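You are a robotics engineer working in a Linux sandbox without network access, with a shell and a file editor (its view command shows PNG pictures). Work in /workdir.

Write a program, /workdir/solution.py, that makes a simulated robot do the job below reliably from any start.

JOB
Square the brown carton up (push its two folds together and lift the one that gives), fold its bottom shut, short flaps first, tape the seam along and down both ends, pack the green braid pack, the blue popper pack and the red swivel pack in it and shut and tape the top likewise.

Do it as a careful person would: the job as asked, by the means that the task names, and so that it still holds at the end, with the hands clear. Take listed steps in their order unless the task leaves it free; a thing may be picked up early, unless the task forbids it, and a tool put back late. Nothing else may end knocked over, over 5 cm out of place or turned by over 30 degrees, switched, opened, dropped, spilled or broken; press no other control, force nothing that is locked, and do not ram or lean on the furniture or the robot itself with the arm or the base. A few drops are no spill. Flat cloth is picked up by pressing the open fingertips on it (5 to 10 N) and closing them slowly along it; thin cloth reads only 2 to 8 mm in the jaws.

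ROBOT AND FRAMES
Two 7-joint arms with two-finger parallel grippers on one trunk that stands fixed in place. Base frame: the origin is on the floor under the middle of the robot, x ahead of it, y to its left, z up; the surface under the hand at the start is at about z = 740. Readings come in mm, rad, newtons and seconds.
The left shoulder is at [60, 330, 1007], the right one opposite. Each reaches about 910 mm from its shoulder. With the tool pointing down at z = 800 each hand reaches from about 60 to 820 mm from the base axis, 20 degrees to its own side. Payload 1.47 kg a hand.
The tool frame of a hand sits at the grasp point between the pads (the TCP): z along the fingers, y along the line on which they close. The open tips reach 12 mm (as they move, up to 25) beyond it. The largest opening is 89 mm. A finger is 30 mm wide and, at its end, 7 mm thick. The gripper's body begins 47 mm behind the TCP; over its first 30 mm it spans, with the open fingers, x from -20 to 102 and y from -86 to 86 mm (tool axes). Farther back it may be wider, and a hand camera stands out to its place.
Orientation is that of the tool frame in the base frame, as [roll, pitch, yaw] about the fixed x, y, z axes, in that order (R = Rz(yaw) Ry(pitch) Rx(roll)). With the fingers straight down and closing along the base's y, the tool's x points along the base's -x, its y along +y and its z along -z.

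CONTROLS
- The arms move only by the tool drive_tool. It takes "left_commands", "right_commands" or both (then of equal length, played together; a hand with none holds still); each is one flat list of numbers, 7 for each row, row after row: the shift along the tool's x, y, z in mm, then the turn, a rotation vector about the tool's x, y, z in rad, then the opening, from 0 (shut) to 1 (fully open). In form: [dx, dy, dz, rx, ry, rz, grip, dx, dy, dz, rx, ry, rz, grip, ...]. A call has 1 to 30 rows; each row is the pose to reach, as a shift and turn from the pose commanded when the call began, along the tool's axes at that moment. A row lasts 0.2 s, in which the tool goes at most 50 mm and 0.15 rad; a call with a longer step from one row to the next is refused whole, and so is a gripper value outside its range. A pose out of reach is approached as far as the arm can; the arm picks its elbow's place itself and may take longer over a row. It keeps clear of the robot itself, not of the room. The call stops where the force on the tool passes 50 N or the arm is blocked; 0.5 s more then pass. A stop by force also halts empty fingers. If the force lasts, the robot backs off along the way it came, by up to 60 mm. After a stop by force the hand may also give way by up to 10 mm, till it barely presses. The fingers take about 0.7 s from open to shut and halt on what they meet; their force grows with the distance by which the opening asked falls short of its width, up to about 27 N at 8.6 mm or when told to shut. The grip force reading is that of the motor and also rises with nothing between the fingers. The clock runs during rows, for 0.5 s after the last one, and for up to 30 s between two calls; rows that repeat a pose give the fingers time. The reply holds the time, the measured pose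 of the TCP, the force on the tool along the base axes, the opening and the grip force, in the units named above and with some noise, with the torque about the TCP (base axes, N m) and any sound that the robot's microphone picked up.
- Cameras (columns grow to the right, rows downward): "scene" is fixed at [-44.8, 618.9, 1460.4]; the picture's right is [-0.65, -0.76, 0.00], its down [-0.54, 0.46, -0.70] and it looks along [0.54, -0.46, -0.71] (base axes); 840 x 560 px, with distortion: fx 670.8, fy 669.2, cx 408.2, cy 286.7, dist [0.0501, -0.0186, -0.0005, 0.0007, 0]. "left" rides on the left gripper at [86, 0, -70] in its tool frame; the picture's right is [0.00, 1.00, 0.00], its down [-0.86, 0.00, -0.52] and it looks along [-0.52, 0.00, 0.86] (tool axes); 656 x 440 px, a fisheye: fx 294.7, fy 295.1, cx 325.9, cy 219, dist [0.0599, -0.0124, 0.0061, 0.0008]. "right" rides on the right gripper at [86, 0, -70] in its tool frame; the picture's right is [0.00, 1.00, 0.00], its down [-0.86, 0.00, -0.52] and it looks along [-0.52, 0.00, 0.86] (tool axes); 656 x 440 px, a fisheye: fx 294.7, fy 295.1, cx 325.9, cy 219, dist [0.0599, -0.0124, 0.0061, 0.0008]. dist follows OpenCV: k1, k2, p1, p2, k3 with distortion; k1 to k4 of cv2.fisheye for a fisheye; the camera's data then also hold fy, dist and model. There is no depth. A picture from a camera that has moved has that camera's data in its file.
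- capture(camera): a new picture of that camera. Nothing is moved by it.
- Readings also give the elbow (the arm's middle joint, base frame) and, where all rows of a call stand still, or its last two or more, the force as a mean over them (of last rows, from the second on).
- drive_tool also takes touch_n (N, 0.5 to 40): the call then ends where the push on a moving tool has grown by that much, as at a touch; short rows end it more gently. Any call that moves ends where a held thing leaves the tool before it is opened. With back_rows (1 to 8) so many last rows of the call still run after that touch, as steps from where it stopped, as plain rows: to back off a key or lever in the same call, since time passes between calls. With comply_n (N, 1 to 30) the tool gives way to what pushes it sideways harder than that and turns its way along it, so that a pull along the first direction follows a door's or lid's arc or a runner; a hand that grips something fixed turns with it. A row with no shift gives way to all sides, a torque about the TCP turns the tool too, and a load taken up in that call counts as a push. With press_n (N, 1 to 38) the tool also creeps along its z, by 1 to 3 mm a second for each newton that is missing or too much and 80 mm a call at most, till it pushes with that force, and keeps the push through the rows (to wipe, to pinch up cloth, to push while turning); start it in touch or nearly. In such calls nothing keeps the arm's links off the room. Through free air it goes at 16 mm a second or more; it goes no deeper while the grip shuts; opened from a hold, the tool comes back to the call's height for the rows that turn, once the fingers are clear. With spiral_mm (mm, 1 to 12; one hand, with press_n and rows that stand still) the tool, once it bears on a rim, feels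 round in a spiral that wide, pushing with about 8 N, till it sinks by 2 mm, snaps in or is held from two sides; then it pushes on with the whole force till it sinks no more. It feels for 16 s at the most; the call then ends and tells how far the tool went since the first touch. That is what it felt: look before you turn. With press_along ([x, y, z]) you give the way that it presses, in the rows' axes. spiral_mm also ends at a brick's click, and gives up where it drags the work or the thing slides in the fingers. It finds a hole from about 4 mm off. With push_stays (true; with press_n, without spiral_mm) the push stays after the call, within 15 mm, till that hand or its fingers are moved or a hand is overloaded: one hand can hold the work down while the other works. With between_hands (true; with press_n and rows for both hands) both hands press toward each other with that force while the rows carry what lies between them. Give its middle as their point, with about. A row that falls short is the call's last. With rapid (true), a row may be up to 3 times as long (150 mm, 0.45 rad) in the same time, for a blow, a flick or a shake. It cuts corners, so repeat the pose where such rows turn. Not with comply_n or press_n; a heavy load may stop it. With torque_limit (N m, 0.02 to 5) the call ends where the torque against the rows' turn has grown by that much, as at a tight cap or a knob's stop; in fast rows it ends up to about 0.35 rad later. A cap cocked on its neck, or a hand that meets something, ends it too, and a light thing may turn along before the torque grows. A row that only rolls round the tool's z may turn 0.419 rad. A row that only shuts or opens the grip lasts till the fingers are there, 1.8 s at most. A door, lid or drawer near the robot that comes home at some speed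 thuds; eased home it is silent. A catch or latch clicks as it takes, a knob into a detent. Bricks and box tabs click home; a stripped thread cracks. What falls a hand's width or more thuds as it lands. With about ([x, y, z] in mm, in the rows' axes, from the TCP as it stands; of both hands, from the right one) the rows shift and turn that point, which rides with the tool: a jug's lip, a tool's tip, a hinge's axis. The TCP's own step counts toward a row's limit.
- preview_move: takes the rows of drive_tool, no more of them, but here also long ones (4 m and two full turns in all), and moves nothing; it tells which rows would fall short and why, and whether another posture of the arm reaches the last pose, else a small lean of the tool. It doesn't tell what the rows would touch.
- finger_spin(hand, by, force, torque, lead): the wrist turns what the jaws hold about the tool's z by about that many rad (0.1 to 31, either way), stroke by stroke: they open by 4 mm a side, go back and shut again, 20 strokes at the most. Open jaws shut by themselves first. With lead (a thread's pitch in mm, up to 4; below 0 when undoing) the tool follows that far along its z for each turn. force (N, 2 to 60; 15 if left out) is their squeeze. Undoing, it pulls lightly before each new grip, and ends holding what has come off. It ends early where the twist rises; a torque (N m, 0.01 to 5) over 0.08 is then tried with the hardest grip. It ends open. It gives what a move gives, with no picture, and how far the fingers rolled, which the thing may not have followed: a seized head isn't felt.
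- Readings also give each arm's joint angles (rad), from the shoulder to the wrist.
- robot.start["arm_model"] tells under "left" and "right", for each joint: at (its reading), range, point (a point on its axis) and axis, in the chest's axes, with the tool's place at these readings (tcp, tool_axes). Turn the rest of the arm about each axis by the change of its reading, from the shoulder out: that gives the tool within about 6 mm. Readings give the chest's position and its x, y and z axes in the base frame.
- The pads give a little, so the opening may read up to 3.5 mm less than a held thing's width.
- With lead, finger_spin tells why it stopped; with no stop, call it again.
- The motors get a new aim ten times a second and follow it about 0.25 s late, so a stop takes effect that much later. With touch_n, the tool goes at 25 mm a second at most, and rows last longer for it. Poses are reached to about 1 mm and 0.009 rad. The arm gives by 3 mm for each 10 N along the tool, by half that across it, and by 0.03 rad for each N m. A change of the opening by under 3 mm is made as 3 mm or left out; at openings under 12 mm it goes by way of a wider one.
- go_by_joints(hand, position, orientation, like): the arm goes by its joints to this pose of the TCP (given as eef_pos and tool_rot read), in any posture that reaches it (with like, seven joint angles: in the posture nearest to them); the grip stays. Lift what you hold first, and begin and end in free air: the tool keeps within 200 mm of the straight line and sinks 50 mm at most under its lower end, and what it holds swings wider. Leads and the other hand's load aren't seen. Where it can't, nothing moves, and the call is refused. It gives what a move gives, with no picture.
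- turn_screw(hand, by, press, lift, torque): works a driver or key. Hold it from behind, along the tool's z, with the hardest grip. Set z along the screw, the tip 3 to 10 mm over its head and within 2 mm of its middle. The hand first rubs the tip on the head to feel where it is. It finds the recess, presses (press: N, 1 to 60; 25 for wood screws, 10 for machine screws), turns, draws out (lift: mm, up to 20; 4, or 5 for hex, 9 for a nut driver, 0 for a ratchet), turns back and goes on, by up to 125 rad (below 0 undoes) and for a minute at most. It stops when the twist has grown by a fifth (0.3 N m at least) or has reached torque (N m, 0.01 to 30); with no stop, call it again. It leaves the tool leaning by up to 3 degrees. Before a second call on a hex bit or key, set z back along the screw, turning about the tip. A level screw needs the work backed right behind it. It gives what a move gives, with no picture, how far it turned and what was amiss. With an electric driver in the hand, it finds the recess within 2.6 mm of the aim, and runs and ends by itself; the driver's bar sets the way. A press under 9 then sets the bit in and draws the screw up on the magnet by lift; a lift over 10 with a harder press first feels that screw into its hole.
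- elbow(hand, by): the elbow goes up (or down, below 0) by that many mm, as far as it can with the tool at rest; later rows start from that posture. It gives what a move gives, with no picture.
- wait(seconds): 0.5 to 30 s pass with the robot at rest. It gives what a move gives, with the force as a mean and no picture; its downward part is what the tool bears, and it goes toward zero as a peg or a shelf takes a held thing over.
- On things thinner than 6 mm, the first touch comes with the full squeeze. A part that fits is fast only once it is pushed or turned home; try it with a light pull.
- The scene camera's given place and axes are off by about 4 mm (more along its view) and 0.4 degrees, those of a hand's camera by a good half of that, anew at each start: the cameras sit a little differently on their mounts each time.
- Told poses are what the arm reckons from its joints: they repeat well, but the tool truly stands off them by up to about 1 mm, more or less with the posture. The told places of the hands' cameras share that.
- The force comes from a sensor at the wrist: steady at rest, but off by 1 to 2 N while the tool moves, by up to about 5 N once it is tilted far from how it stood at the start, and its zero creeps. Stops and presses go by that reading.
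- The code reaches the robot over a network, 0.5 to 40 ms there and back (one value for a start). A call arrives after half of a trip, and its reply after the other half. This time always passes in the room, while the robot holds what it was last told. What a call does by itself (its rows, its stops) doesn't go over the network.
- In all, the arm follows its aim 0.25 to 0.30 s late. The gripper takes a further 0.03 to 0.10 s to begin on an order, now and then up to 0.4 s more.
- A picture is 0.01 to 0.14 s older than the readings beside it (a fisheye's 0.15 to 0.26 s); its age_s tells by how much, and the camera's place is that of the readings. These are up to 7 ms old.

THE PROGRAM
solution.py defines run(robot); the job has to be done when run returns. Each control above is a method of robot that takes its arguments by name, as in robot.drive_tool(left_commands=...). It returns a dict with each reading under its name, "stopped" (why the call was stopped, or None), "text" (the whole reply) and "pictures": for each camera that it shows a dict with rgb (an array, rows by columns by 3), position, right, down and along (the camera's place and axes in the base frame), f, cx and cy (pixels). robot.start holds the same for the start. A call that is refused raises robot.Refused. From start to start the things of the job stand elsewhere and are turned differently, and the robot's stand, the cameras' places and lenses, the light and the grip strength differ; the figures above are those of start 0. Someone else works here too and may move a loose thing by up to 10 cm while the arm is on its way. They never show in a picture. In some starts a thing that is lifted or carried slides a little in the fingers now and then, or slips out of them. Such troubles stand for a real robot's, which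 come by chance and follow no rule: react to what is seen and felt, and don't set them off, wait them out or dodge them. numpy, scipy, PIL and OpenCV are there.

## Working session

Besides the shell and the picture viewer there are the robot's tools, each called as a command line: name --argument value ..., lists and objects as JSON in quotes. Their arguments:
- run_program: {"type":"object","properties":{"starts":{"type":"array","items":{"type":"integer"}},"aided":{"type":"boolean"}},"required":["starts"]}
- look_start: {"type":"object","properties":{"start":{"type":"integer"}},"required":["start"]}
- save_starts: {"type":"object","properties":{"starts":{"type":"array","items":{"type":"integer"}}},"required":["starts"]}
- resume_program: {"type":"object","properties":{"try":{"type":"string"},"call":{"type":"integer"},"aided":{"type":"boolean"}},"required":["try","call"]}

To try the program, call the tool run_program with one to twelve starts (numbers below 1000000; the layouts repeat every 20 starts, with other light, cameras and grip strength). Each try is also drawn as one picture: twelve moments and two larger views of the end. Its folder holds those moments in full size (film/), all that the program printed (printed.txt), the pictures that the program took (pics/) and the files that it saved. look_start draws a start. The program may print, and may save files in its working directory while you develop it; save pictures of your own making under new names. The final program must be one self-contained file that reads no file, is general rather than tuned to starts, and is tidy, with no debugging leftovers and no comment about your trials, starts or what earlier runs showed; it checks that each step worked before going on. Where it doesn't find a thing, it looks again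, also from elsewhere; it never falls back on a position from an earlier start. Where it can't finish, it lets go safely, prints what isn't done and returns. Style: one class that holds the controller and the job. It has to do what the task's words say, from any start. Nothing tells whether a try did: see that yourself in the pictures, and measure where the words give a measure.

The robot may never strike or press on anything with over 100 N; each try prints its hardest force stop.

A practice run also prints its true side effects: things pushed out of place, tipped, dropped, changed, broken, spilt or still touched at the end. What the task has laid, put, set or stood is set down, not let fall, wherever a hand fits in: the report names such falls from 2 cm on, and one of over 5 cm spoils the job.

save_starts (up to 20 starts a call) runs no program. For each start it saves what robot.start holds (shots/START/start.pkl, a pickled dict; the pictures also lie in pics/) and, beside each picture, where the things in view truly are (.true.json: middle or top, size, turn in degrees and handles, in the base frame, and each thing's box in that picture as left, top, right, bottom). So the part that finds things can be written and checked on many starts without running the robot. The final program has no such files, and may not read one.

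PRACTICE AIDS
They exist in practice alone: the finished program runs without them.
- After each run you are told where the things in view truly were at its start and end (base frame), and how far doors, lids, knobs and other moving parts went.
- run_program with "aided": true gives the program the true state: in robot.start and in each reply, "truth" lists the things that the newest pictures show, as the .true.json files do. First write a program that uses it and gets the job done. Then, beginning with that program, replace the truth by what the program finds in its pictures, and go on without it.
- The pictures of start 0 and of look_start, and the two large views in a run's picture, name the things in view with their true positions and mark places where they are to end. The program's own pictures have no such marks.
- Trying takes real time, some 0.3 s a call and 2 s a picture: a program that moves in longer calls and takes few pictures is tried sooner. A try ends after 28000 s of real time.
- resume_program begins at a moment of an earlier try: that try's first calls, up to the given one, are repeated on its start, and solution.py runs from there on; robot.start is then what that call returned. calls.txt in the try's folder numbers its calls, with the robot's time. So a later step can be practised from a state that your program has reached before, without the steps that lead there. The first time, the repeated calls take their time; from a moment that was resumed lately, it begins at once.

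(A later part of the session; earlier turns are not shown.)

```bash
cd /workdir/src; cat e_job.py g_run.py y_final.py
```

```text
    # ------------------------------------------------------------------ squaring

    def lower_wall(self):
        """The frame under the middle of the lying carton's lower wall."""
        return self.box @ pose(85 * cos(self.wall) * Y)

    def make_room(self):
        """Draws the flat carton aside if a finger wouldn't fit between a fold and the board or the gun."""
        for _ in range(4):
            board = place(inv(self.lower_wall()), outline(self.board, BOARD_SIZE))
            gun = carried(inv(self.lower_wall()) @ self.gun, GUN_BALLS)
            least = board[np.abs(board[:, 0]) < 25, 1].max(initial=-999) - RIGHT_FOLD + 36
            most = (gun[:, 1] - gun[:, 3])[np.abs(gun[:, 0]) < gun[:, 3] + 20].min(initial=999) - LEFT_FOLD - 42
            aside = np.clip(0, least, most) if least < most else (least + most) / 2
            if abs(aside) < 5:
                return
            by = (aside + 2 * np.sign(aside)) * self.box[:3, 1]
            self.drag(lambda: self.box @ touching(10 * Z, UPRIGHT, (0, 0, 12)), by, self.find_box)
        raise RuntimeError('no room beside the flat carton')

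    def square(self):
        if self.wall > FLAT:
            self.watch(measure=self.measure_wall)
        if self.wall < 10:
            self.make_room()
        if self.wall < 55:
            self.raise_walls()
        for hold in (6, 20, 30):
            self.set_creases(hold)
            self.watch(measure=self.measure_wall)
            if self.wall > 86:
                break
        if abs(self.wall - 90) > 8:
            raise RuntimeError('the carton does not stay square')
        self.wall = 90

    def raise_walls(self):
        """Pushes the two folds together and lifts the right one till the walls stand."""
        def blocker(out, up=0, tilt=0):
            point = [0, LEFT_FOLD + 8 - tilt / 12 + out, 1.5 + tilt / 12 + up]
            return self.lower_wall() @ touching(point, rot(X, -tilt) @ UPRIGHT)

        def lifter(out, up=0, angle=self.wall):
            height = 2.5 + 171 * (sin(angle) - sin(FLAT)) - angle / 9 + up
            return self.lower_wall() @ touching([0, RIGHT_FOLD + 163 - 171 * cos(angle) - out, height], UPRIGHT)

        # The walls' angle, the squeeze and how far the carton has slid to the right.
        stages = np.array([(2, 8, 0), (6, 16, 0), (10, 22, 0), (15, 18, 3), (25, 12, 10),
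                           (35, 8, 20), (50, 5, 45), (65, 3, 75), (80, 2, 100), (90, 2, 110)])
        stages = stages[stages[:, 0] >= self.wall]
        stages[:, 2] -= stages[0, 2]

        def plan():
            lifting = [lifter(slid - lead / 2, 0, angle) for angle, lead, slid in stages]
            blocking = [blocker(-slid - lead / 2, 0, np.clip(angle - 30, 0, 45)) for angle, lead, slid in stages]
            return {'right': [lifter(9, 170), lifter(9, 12), *lifting],
                    'left': [blocker(14, 170), blocker(14, 12), *blocking]}
        self.set_grip(left=0, right=0)
        ways = self.approach(plan, self.find_box)
        self.drive({hand: shift(25 * Z, ways[hand][1]) for hand in HANDS})
        zero = self.force('left')
        if self.drive({'left': blocker(14, 1.5), 'right': lifter(9, 1.5)}, step=4, touch_n=4):
            raise RuntimeError('the fingers did not get down beside the folds')
        self.drive({'left': blocker(14), 'right': lifter(9)})
        for k, (angle, _, _) in enumerate(stages, 2):
            self.drive({hand: ways[hand][k] for hand in HANDS}, step=6)
            if not (1 if 5 < angle < 40 else -9) < self.pushing('left', -self.box[:3, 1], zero) < 42:
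                raise RuntimeError('the walls did not rise')
        self.box, self.wall = self.lower_wall() @ pose(-(stages[-1, 2] + 2) * Y), 90
        self.press('right', 10)
        if (self.at('right') - ways['right'][-1])[2, 3] < -12:
            raise RuntimeError('the raised fold was lost')
        self.drive({'left': [shift(self.box[:3, :3] @ [0, 40, 40], self.aimed['left']), self.on_tube(90, 60, 170)]})

    def on_tube(self, angle, up, y=30):
        """The left fingertip over the upper wall of the lying carton, whose end walls stand at an angle."""
        return self.lower_wall() @ touching([0, y - 169 * cos(angle), 7 + 169 * sin(angle) + up], UPRIGHT)

    def set_creases(self, hold):
        """Leans the walls far past square and holds them there, so that they spring back to square."""
        angle, self.grip['left'] = self.wall, 0
        self.travel('left', [self.on_tube(angle, 60), self.on_tube(angle, 0), self.on_tube(135, 0)])
        self.drive({'left': self.on_tube(angle, 12)})
        if not self.push('left', -Z, 7, 25):
            raise RuntimeError('the upper wall was not felt')
        sunk = (self.aimed['left'] - self.on_tube(angle, 0))[2, 3]
        if self.at('right')[2, 3] < 1000:
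            self.nudge('right', self.box[:3, :3] @ [0, -8, 15], step=5)
            self.nudge('right', self.box[:3, :3] @ [0, -60, 80])
        self.drive({'left': [self.on_tube(a, sunk) for a in np.linspace(angle, 133, 10)]}, step=6)
        self.call('wait', seconds=hold)
        self.drive({'left': [self.on_tube(a, sunk + (133 - a) / 6) for a in np.linspace(133, 88, 10)]}, step=6)
        self.drive({'left': self.on_tube(88, 90)}, step=20)
        self.box, self.wall = self.lower_wall(), 90

    # ------------------------------------------------------------------ turning and folding

    def upper_end(self):
        return {0: 1, 180: -1}.get(self.roll)

    def lid(self):
        """The frame in the middle of the upper face, as it lies when the flaps are shut."""
        return shift((MIDDLE_HEIGHT[self.roll] + HALF_HEIGHT) * Z, self.box)

    def carton_top(self):
        if self.upper_end() is None:
            return TABLE + 7 + 170 * sin(self.wall)
        return self.lid()[2, 3] + LONG_FLAP * cos(min(90, self.flaps[self.upper_end()].min()))

    def carton_gap(self, balls):
        """The least distance from each set of balls to the carton."""
        if self.box is None:
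            return np.full(len(balls), 999)
        half = [137 if self.roll % 180 else 92, 127 + 85 * abs(cos(self.wall)), self.carton_top() - TABLE]
        return (norm(np.maximum(np.abs(place(inv(self.box), balls[..., :3])) - half, 0), axis=2) - balls[..., 3]).min(1)

    def turn_to(self, roll, yaw=0):
        """Stands the carton on the work spot, with its top (roll 0) or its bottom (180) up."""
        if self.roll != roll and heading(self.box) < -12:       # a roll from there brings the right arm near the mast
            self.carry(flat_pose(*self.spot, 0))
        while self.roll != roll:
            self.carry(flat_pose(*self.spot, 0), 90)
        if moved(self.box, flat_pose(*self.spot, yaw)) > 35:
            self.carry(flat_pose(*self.spot, yaw))

    def carry(self, target, roll=0):
        """Clamps the carton by its end walls and sets it down at a target, rolled about the seam's axis."""
        begun, rolled = self.roll, (self.roll + roll) % 360
        first, last = MIDDLE_HEIGHT[self.roll], MIDDLE_HEIGHT[rolled]
        high = 175 if roll else first + 8
        toward_top = 18 if 0 in (self.roll, rolled) else 0
        clear = self.carton_top() - TABLE + 60

        def clamp(hand, t, height, gap, slant=None):
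            side, frame = SIDE[hand], blend(self.box, target, t)
            point = rot(Y, begun + t * roll) @ [0, side * (HALF_LENGTH + gap), toward_top] + height * Z
            if slant is None:       # the left wrist keeps away from its shoulder
                slant = roll * (t - .5 + (hand == 'left') * (510 - frame[0, 3]) / 650)
            R = rot(Y, slant) @ aim([0, -side * cos(55), -sin(55)], -Z)
            return frame @ touching(point, R, (-15, 0, 21))

        def move(stations, **options):
            self.drive({hand: [clamp(hand, *station) for station in stations] for hand in HANDS}, **options)

        def squeeze():
            return np.mean([self.pushing(hand, -SIDE[hand] * self.box[:3, 1], zero[hand]) for hand in HANDS])

        def plan():
            stations = ((0, clear, 70, -25), (0, first, 22), (0, high, 0), (.5, high, 0),
                        (1, high, 0), (1, last, 0), (1, 280, 65, -20))
            return {hand: [clamp(hand, *station) for station in stations] for hand in HANDS}
        self.set_grip(left=.55, right=.55)
        self.approach(plan, self.find_box)
        move([(0, first + 50, 30), (0, first, 22)])
        zero, gap = {hand: self.force(hand) for hand in HANDS}, -2.
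        move([(0, first, gap)], step=5, rest=1)
        for _ in range(3):
            if abs(squeeze() - 9) > 1.5:
                gap += np.clip(.6 * (squeeze() - 9), -4, 4)
                move([(0, first, gap)], step=3, rest=1)
        if squeeze() < 5:
            raise RuntimeError('the carton was not felt between the hands')
        move([(0, high, gap)], step=15)
        move([(t, high, gap) for t in np.linspace(0, 1, 16)[1:]], step=15)
        move([(1, last + 6, gap)], step=12)
        move([(1, last - 1, gap)], step=3)
        move([(1, last - 1, 6)], step=3)
        move([(1, last, 25)], step=10)
        self.box, self.roll = target, rolled
        move([(1, last + 40, 50), (1, self.carton_top() - TABLE + 50, 65, -20)], loose=True)
        self.watch()

    def fold(self, roll):
        """Folds an end's short flaps, then its long ones; holds them down for longer if they spring back."""
        self.turn_to(roll)
        flaps = self.flaps[self.upper_end()]
        for fold, which, least in ((self.fold_short_flaps, [0, 1], 65), (self.fold_long_flaps, [2, 3], 36)):
            for hold in (5, 12, 25):
                if flaps[which].min() < least:
                    fold(hold)
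                    self.watch(measure=lambda views: self.measure_flaps(views, which))
            if flaps[which].min() < least:
                raise RuntimeError('the flaps spring back too far')

    def fold_short_flaps(self, hold):
        """Folds both short flaps at once, far past shut, so that they stay nearly down."""
        def finger(hand, angle, out=0, up=0):
            side = SIDE[hand]
            R = rot(X, -10 * side) @ aim(-Z, side * Y)
            along, edge = (72, -15) if angle <= 80 else (46, 15)
            hinge = [0, side * (SHORT_HINGE[1] + out), SHORT_HINGE[2] - HALF_HEIGHT + up]
            return self.lid() @ touching(rot(X, side * angle) @ [0, 2 * side, along] + hinge, R, (edge, 0, 25))

        begin = max(0, self.flaps[self.upper_end()][:2].min() - 10)
        angles = [*np.arange(begin, 80, 10), 80, 90, 102, 115, 127]

        def plan():
            return {hand: [finger(hand, 0, 25, 70), finger(hand, begin, 14)] + [finger(hand, a) for a in angles]
                    for hand in HANDS}
        self.set_grip(left=0, right=0)
        ways = self.approach(plan, self.find_box)
        self.drive({hand: ways[hand][1] for hand in HANDS}, step=15)
        self.drive({hand: ways[hand][2:] for hand in HANDS}, step=8)
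        self.call('wait', seconds=hold)
        self.drive({hand: [finger(hand, a) for a in (115, 102, 90, 80, 65, 50)] for hand in HANDS}, step=8)
        self.drive({hand: finger(hand, 0, 0, 80) for hand in HANDS})
        self.flaps[self.upper_end()][:2] = 74

    def on_long_flap(self, hand, angle, y, out=0, up=0):
        """The left fingertip on the far long flap, or the right one on the near one."""
        side = SIDE[hand]
        along = 76 - min(angle, 50) / 5
        hinge = [side * (LONG_HINGE[0] + 15 + out), y, LONG_HINGE[2] - HALF_HEIGHT + 4 + up]
        point = rot(Y, -side * angle) @ [2 * side, 0, along] + hinge
        return self.lid() @ touching(point, rot(X, -35 * side) @ UPRIGHT)

    def sweep(self, hand, y, angles=(0, 12, 25, 38, 50, 62, 74, 84, 93)):
        return [self.on_long_flap(hand, angle, y) for angle in angles]

    def far_flap(self):
        return 2 if self.roll else 3

    def fold_far_flap(self):
        """One hand keeps the short flaps down while the other folds the far long flap over them."""
        def keeper(up):
            return self.lid() @ touching([-28, 0, up - 3], rot(Y, -20) @ UPRIGHT, (0, 0, 12))

        def plan():
            return {'right': [keeper(135), keeper(35), keeper(0)],
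                    'left': [self.on_long_flap('left', 0, 130, 25, 70), self.on_long_flap('left', 0, 85, 12),
                             *self.sweep('left', 85), *self.sweep('left', 10, (30, 93))]}
        self.set_grip(left=0, right=1)
        ways = self.approach(plan, self.find_box)
        self.drive({'right': ways['right'][1]}, step=15)
        self.drive({'right': ways['right'][2]}, step=5)
        self.drive({'left': ways['left'][1]}, step=15)
        self.drive({'left': self.sweep('left', 85)}, step=6)
        self.call('wait', seconds=4)
        self.drive({'right': [keeper(20), keeper(135)]}, step=15)
        back = [*self.sweep('left', 85, (75, 60, 45, 30)), self.on_long_flap('left', 30, 130, 0, 70)]
        self.drive({'left': back}, step=10)
        self.flaps[self.upper_end()][[0, 1, self.far_flap()]] = 88, 88, 51

    def fold_long_flaps(self, hold):
        """One hand presses the far long flap shut, and so holds the carton, while the other folds the near one."""
        def plan():
            return {'left': [self.on_long_flap('left', 25, 60, 0, 70), *self.sweep('left', 10)[2:]],
                    'right': [self.on_long_flap('right', 0, -50, 25, 70),
                              self.on_long_flap('right', 0, 0, 12), *self.sweep('right', 0)]}
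        if self.flaps[self.upper_end()][self.far_flap()] < 15:
            self.fold_far_flap()
        self.set_grip(left=0, right=0)
        ways = self.approach(plan, self.find_box)
        self.drive({'left': ways['left'][1]}, step=15)
        self.drive({'left': ways['left'][2:-1]}, step=8)
        self.press('left', 14)
        self.drive({'right': ways['right'][1]}, step=15)
        self.drive({'right': ways['right'][2:]}, step=6)
        self.call('wait', seconds=hold + 3)
        self.drive({hand: self.sweep(hand, y, (75, 60, 45, 30)) for hand, y in zip(HANDS, (10, 0))}, step=8)
        self.drive({hand: self.on_long_flap(hand, 25, 60 * SIDE[hand], 0, 70) for hand in HANDS})
        self.flaps[self.upper_end()][:] = 88, 88, 51, 51

    # ------------------------------------------------------------------ the job

    def steps(self):
        return [('finding the things', lambda: self.spot is not None or self.survey()),
                ('squaring the carton', self.square),
                ('folding the bottom', lambda: self.fold(180)),
                ('taping the bottom', lambda: self.tape(180)),
                ('standing it upright', lambda: self.turn_to(0)),
                *[(f'packing the {colour} pack', lambda colour=colour: self.pack(colour)) for colour in PACKS],
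                ('folding the top', lambda: self.fold(0)),
                ('taping the top', lambda: self.tape(0)),
                ('putting the tape gun in its place', lambda: self.lay_gun(0))]

    def let_go(self):
        """Gets clear after a failure and puts back what the hands hold."""
        self.back_off()
        for hand in HANDS:
            if self.load[hand] is not None:
                self.put_back(hand)

    def persist(self, step):
        """Tries a step several times. Gives what went wrong at last, or None."""
        for self.attempt in range(6):
            try:
                if self.attempt:
                    self.let_go()
                    self.survey()
                step()
                return None
            except (RuntimeError, self.robot.Refused) as error:
                trouble = error
        return trouble

    def work(self):
        steps = self.steps()
        for done, (_, step) in enumerate(steps):
            trouble = self.persist(step)
            if trouble:
                with suppress(RuntimeError, self.robot.Refused):
                    self.let_go()
                    if self.gun_home is not None:
                        self.lay_gun(0)
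                print(f'Stopped because {trouble}. Not done: ' + '; '.join(name for name, _ in steps[done:]) + '.')
                return
        print('The carton is packed and taped.')


def run(robot):
    CartonPacker(robot).work()
```

```bash
cd /workdir/src; cat f_tape.py
```

```text
    # ------------------------------------------------------------------ taping

    def with_gun(self, y, z, slope):
        """The left hand's pose with the gun's roller over the seam; the handle leads along y, raised by a slope."""
        return self.lid() @ touching([0, y, z], aim(-X, -cos(slope) * Y - sin(slope) * Z), ROLLER) @ self.gun_grasp

    def gun_ready(self):
        return self.with_gun(200, 130, 55)

    def tack_way(self):
        stations = ((40, 100), (5, 25), (5, ROLLER_RADIUS), (100, ROLLER_RADIUS), (170, 100))
        return [self.with_gun(y, z, 55) for y, z in stations]

    def strip_way(self):
        end = HALF_LENGTH + ROLLER_RADIUS
        stations = ((0, 110, 80), (-end - 25, 60, 90), (-end - 12, -50, 90), (-end, 12, 90), (-90, 12, 85),
                    (60, 12, 48), (end, 12, 28), (end, -50, 28), (end + 80, -10, 35), (end + 70, 100, 50))
        return [self.with_gun(*station) for station in stations]

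    def gun_place(self, reach):
        """The gun's own place, shifted till it is as far from the shoulder as a slanted grasp needs."""
        home = self.gun if self.gun_home is None else self.gun_home
        return shift(max(reach - norm(home[:2, 3] - LEFT_SHOULDER), 0) * np.array([.95, .35, 0]), home)

    def grasp_gun(self, way):
        self.set_grip(left=.6)
        way = self.grasp('left', lambda: {'left': way()}, self.find_gun, HANDLE_WIDTH)
        self.gun_home = self.gun if self.gun_home is None else self.gun_home
        return way

    def fetch_gun(self):
        """Draws a gun nearer that has fallen too far off for a grasp from above."""
        for _ in range(5):
            out = np.append((self.gun @ STEEP_GRASP)[:2, 3] - LEFT_SHOULDER, 0)
            if norm(out) < 640:
                return
            self.set_grip(left=0)
            self.drag(lambda: touching(place(self.gun, [20, -20, 29]), aim(unit(out) - Z, Z), (-15, 0, 25)),
                      -80 * unit(out), self.find_gun)
        raise RuntimeError('the tape gun lies out of reach')

    def slide_gun(self, reach):
        """Takes the lying gun from above, slides it to its place and turns it there, head away from the carton."""
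        def way():
            goal, start = self.gun_place(reach), self.gun @ STEEP_GRASP
            turn = wrap(heading(goal) - 90) - wrap(heading(self.gun) - 90)
            there = [pose((goal @ STEEP_GRASP)[:3, 3], rot(Z, t * turn) @ start[:3, :3]) for t in np.linspace(0, 1, 4)]
            return [shift(130 * Z, start), start, *there, shift(130 * Z, there[-1])]
        if moved(self.gun, self.gun_place(reach), 360) > 25:
            way = self.grasp_gun(way)
            self.drive({'left': way[2:-1]}, step=8, turn=4)
            self.gun = self.gun_place(reach)
            self.set_grip(left=.6)
            self.drive({'left': way[-1]}, step=15)
            if self.find_gun() > 25:
                raise RuntimeError('the tape gun is not in its place')

    def turn_gun_over(self):
        """Lifts the flipped gun by its tail and rolls it; set down head first, it swivels till it lies flat."""
        def way():
            rolling = [(-60, 320, 35, -roll) for roll in (0, 60, 120, 180)]
            laying = [(150 - 275 * sin(lean), 275 * cos(lean) - 29, slant, 180)
                      for lean, slant in ((15, 90), (40, 90), (55, 75), (70, 55), (80, 32))]
            stations = [(-125, 130, 35, 0), (-125, 2, 35, 0), *rolling, (60, 290, 90, 180),
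                        *laying, (-150, 130, 32, 180)]
            return [self.gun @ pose([x, -17, z], slanted(slant) @ rot(Z, roll)) for x, z, slant, roll in stations]
        way = self.grasp_gun(way)
        self.load['left'] = carried(inv(way[1]) @ self.gun, GUN_BALLS)
        self.drive({'left': way[2:8]}, step=20)
        self.drive({'left': way[8:-1]}, step=8, turn=4)
        self.load['left'], self.flipped = None, False
        self.set_grip(left=.6)
        self.drive({'left': way[-1]}, step=15)
        self.travel('left', [self.gun @ shift(130 * Z, STEEP_GRASP)])
        self.find_gun()

    def lay_gun(self, reach):
        """Puts a gun right that has fallen or lies amiss."""
        self.fetch_gun()
        if self.flipped:
            self.slide_gun(580)
            self.turn_gun_over()
        self.slide_gun(reach)

    def take_gun(self):
        def way():
            if moved(self.gun, self.gun_place(510)) > 45:
                raise RuntimeError('the tape gun has been moved')
            grasp = self.gun @ GUN_GRASP
            return [shift(130 * Z, grasp), grasp, shift(260 * Z, grasp), self.gun_ready()]
        self.gun_grasp = GUN_GRASP
        way = self.grasp_gun(way)
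        self.load['left'] = carried(inv(GUN_GRASP), GUN_BALLS)
        self.nudge('left', 30 * Z, step=6)
        self.drive({'left': way[2]}, step=20)
        self.check_gun()

    def is_tacked(self):
        view, = self.watch(['right'])
        tacked = np.median([self.tape_contrast(view, y) for y in (45, 60, 75)]) > LEAST_CONTRAST
        self.flaps[self.upper_end()][2:] = 90 if tacked else 51
        return tacked

    def is_taped(self):
        """Glare may hide the glossy tape from one place, so the hands may look again from another."""
        views = []
        for places in END_VIEWS:
            views += self.watch(places=places)
            lid = [max(self.tape_contrast(view, y) for view in views) for y in range(-100, 101, 50)]
            ends = [max(self.tape_contrast(view, SIDE[hand] * HALF_LENGTH, z) for view in views if view['hand'] == hand)
                    for hand in HANDS for z in (-15, -28, -41)]
            if min(lid + ends) > LEAST_CONTRAST:
                return True
        return False

    def tape(self, roll):
        """The right hand holds the carton whenever the gun moves near it."""
        self.lay_gun(510)
        self.turn_to(roll, TAPING_YAW)
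        if not (self.last_strip == roll and self.is_taped()):
            self.take_gun()
            if not self.is_tacked():
                self.tack()
                if not self.is_tacked():
                    raise RuntimeError('the tape does not keep the flaps shut')
            self.lay_strip()
            self.put_back('left')
            self.find_gun()
            self.let_up()
            if not self.is_taped():
                raise RuntimeError('the tape does not reach along the seam and down both ends')

    def hold_down(self, holder, obstacles, force):
        """Presses on the flaps with the right hand, whose pose at a height over them the holder gives."""
        flaps = self.carton_top() - self.lid()[2, 3]
        self.set_grip(right=.65)
        self.approach(lambda: {'right': [holder(flaps + 65), holder(0)]}, lambda: self.find_box(['right']), obstacles)
        self.drive({'right': holder(flaps + 12)}, step=20)
        self.drive({'right': holder(4)}, step=6)
        self.press('right', force)
        if abs((self.at('right') - holder(0))[2, 3]) > 7:
            raise RuntimeError('the flaps do not shut')

    def let_up(self):
        if (self.at('right') - self.lid())[2, 3] < 60:
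            self.nudge('right', 20 * Z, step=4)
            self.nudge('right', [-40, -40, 110], step=20, loose=True)

    def sweep_of(self, way):
        """Balls that fill the left arm and the gun along a way."""
        return self.balls('left', self.postures('left', way, NOTHING)[1][0]).reshape(-1, 4)

    def tack(self):
        """Holds the long flaps shut and tapes them together beside the hand."""
        def holder(up):
            return self.lid() @ touching([0, -75, up], rot(X, 30) @ aim(-Z, -Y), (15, 0, 20))
        self.hold_down(holder, self.sweep_of(self.tack_way()), 14)
        self.travel('left', [self.gun_ready(), *self.tack_way()])
        self.check_gun()
        way = self.tack_way()
        self.travel('left', way)
        self.drive({'left': way[1]}, step=20, rest=1)
        if not self.push('left', -Z, 7, 25):
            raise RuntimeError('the roller did not meet the flaps')
        self.nudge('left', way[3][:3, 3] - way[2][:3, 3], step=5)
        self.nudge('left', 15 * Z, step=5)
        self.drive({'left': [way[4], self.gun_ready()]}, step=15, loose=True)
        self.let_up()
        self.flaps[self.upper_end()][:] = 90

    def lay_strip(self):
        """Holds the carton and lays one strip up one end, along the seam and down the other end."""
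        def holder(up):
            return self.lid() @ touching([72, -70, up], rot(Z, -22) @ rot(Y, 29) @ UPRIGHT, (15, 0, 20))

        def offset(y, z, slope):
            return self.box[:3, :3].T @ (self.aimed['left'] - self.with_gun(y, z, slope))[:3, 3]
        self.hold_down(holder, self.sweep_of(self.strip_way()), 20)
        self.travel('left', self.strip_way())
        self.check_gun()
        way, seam, end, bite = self.strip_way(), self.box[:3, 1], HALF_LENGTH + ROLLER_RADIUS, 5
        self.drive({'left': way[:2]})
        self.drive({'left': way[2]}, step=15, rest=1)
        zero = self.force('left')
        if not self.push('left', seam, 5.5, 35, give=1.6):
            raise RuntimeError('the roller did not meet the end wall')
        deep = offset(-end, -50, 90)[1]
        self.drive({'left': [self.with_gun(deep - end, -4, 90), self.with_gun(deep + 6 - end, 6, 90),
                             self.with_gun(-100, ROLLER_RADIUS - bite, 87)]}, step=4)
        for y, slope in ((-40, 72), (30, 55), (HALF_LENGTH - 25, 36), (HALF_LENGTH - 5, 30)):
            bite += np.clip(.7 * (7 - self.pushing('left', -Z, zero)), -4, 4)
            self.drive({'left': self.with_gun(y, ROLLER_RADIUS - bite, slope)}, step=5)
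        # The roller goes round the rim without pressing, or it would catch there.
        self.drive({'left': [self.with_gun(end - 3, ROLLER_RADIUS - bite, 28), self.with_gun(end + 8, 2, 28),
                             self.with_gun(end + 8, -20, 28)]}, step=4, rest=1)
        zero = self.force('left')
        for _ in range(2):
            if not self.push('left', -seam, 5.5, 30, zero, give=1.6):
                raise RuntimeError('the roller did not meet the other end wall')
            self.nudge('left', -16 * Z, step=4)
        self.last_strip = self.roll
        self.nudge('left', 25 * seam, step=5)
        self.drive({'left': way[-2:]}, step=15, loose=True)

    # ------------------------------------------------------------------ packing

    def room_beside(self, colour, packs, at=0, span=40):
        """How far the other packs keep from the sides of a pack, within a span of a place along it."""
        others = [outline(T, self.size[other]) for other, T in packs.items() if other != colour]
        x, y, _ = place(inv(packs[colour]), np.reshape(others, (-1, 3))).T
        return np.abs(y[np.abs(x - at) < span]).min(initial=999) - self.size[colour][1] / 2

    def gripper_gap(self, grasp):
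        return self.carton_gap(carried(grasp, GRIPPER_BALLS)[None])[0]

    def on_pack(self, colour):
        """Of the two grasps on a pack, half a turn apart, the one that suits its berth and spares the carton."""
        def merit(grasp):
            return grasp[:3, 0] @ rot(Z, BERTHS[colour].turn / 3)[:, 0] + min(self.gripper_gap(grasp), 25) / 5
        grasps = [self.packs[colour] @ pose(0 * Z, rot(Z, half)) @ self.in_hand(colour) for half in (0, 180)]
        return max(grasps, key=merit)

    def make_way(self, colour):
        """Sets the carton aside if it stands in the hand's way to a pack."""
        balls = carried(self.on_pack(colour), GRIPPER_BALLS)
        if self.carton_gap(balls[None])[0] < 15:
            shifts = np.array(sorted(itertools.product((0, 30, 60), range(-80, 81, 20), [0], [0]), key=norm))
            self.carry(shift(shifts[np.argmax(np.minimum(self.carton_gap(balls - shifts[:, None]), 35)), :3], self.box))

    def free_pack(self, colour):
        """Makes room for a finger beside a pack, by sliding it or its neighbour aside."""
        for by, which, end in itertools.product(sorted(range(-70, 71, 10), key=abs), self.packs, (-1, 1)):
            after, at = {**self.packs, which: self.packs[which] @ pose(by * Y)}, end * (self.size[which][0] / 2 - 3)
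            rooms = [self.room_beside(which, packs, at, 18) for packs in (self.packs, after)]
            rooms += [self.room_beside(which, after, 0, abs(at) + 6) + 10, self.room_beside(colour, after) - 8]
            if min(rooms) > FINGER_ROOM and (after[which][2, 3] < BOARD - 1 or self.on_board(after[which], 10)):
                return self.slide_pack(which, at, by)
        raise RuntimeError(f'no room beside the {colour} pack')

    def slide_pack(self, colour, at, by):
        """Takes a pack by an end that stands out and slides it sideways."""
        def plan():
            grasp = touching([at, 0, height - 15], aim(-Z, -at * X), (0, 0, 22))
            return {'right': [self.packs[colour] @ shift([0, y, z], grasp)
                              for y, z in ((0, 130), (0, 0), (by, 0), (by, 130))]}
        _, width, height = self.size[colour]
        self.set_grip(right=(width + 13) / 89)
        way = self.grasp('right', plan, lambda: self.find_pack(colour), width)
        self.drive({'right': way[2]}, step=5)
        self.set_grip(right=(width + 13) / 89)
        self.drive({'right': way[3]}, step=15)
        self.packs[colour] = self.packs[colour] @ pose(by * Y)
        self.find_pack(colour)

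    def in_hand(self, colour):
        (length, _, height), berth = self.size[colour], BERTHS[colour]
        return touching([-berth.ahead * length / PACKS[colour][0], 0, height - 15],
                        rot(Y, berth.lean) @ UPRIGHT, (0, 0, 22))

    def entry(self, colour):
        """The right hand's way from over the carton, where it leans toward its shoulder, down to a pack's berth."""
        (turn, lean, x, y, _), grasp = BERTHS[colour], self.in_hand(colour)
        low, rim = FLOOR + grasp[2, 3], HALF_HEIGHT + LONG_HINGE[2] + LONG_FLAP
        if turn:
            stations = ((0, .7 * y, rim + 60), (0, .7 * y, rim), (0, .7 * y, low + 50),
                        (0, y, low + 46), (0, y, low + 4))
        else:       # the camera just fits between the long flaps: it goes in first and leans on the far one
            stations = [(x + aside, y, z) for aside, z in (
                (-6, rim + 60), (-7, rim), (-8, rim - 55), (-8, rim - 73), (8, rim - 74), (8, rim - 90),
                (0, rim - 100), (0, low + 4))]
        return [self.box @ pose(station, rot(X, 10 * (k == 0)) @ rot(Z, turn) @ grasp[:3, :3])
                for k, station in enumerate(stations)]

    def take_pack(self, colour):
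        def plan():
            grasp, entry = self.on_pack(colour), self.entry(colour)
            if self.room_beside(colour, self.packs) < FINGER_ROOM or self.gripper_gap(grasp) < 10:
                raise RuntimeError(f'no room beside the {colour} pack')
            return {'right': [shift(130 * Z, grasp), grasp, shift(220 * Z, grasp),
                              shift(15 * Z, entry[0]), entry[1], entry[-1]]}
        self.make_way(colour)
        if self.room_beside(colour, self.packs) < FINGER_ROOM + 3:
            self.free_pack(colour)
        length, width, _ = self.size[colour]
        self.set_grip(right=(width + 13) / 89)
        way = self.grasp('right', plan, lambda: self.find_pack(colour), width)
        self.lifted = colour
        ends = np.array([[x, 0, 15, 26] for x in (26 - length / 2, length / 2 - 26)])
        self.load['right'] = carried(inv(self.in_hand(colour)), ends)
        self.nudge('right', 20 * Z, step=6)
        self.drive({'right': way[2]}, step=25)

    def put_in(self, colour):
        """Sets the held pack on the carton's floor or, if that has failed twice, on a pack that lies in its berth."""
        way = self.entry(colour)
        self.travel('right', [shift(15 * Z, way[0]), way[1], way[-1]])
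        self.find_box()
        way = self.entry(colour)
        self.drive({'right': way[0]})
        touched = self.drive({'right': way[1:]}, step=5, touch_n=6)
        if touched and (self.at('right') - way[-1])[2, 3] > (10 if self.attempt < 2 else 40):
            raise RuntimeError('the hand did not get into the carton')
        if not self.push('right', -Z, 2.5, 20):
            raise RuntimeError("the carton's floor was not felt")
        self.load['right'] = None
        self.set_grip(right=(self.size[colour][1] + 6) / 89)
        self.nudge('right', 25 * Z, step=6)
        out = shift((way[1] - self.aimed['right'])[2, 3] * Z, self.aimed['right'])
        self.drive({'right': [out, way[0]]}, step=12, loose=True)

    def in_carton(self, colour):
        """Whether the cameras see 12 square cm of a pack's colour inside the carton."""
        views = self.watch()
        inside = place(self.box, list(itertools.product(range(-75, 76, 10), range(-110, 111, 10), [FLOOR + 25])))
        return max(np.count_nonzero(self.sample(view, self.coloured(view, colour) * view['clear'], inside))
                   for view in views) > 12

    def pack(self, colour):
        """A pack that has slipped from the fingers may lie in the carton already."""
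        if not (self.attempt and self.in_carton(colour)):
            self.take_pack(colour)
            self.put_in(colour)
            if not self.in_carton(colour):
                raise RuntimeError(f'the {colour} pack is not seen in the carton')
        del self.packs[colour]
```

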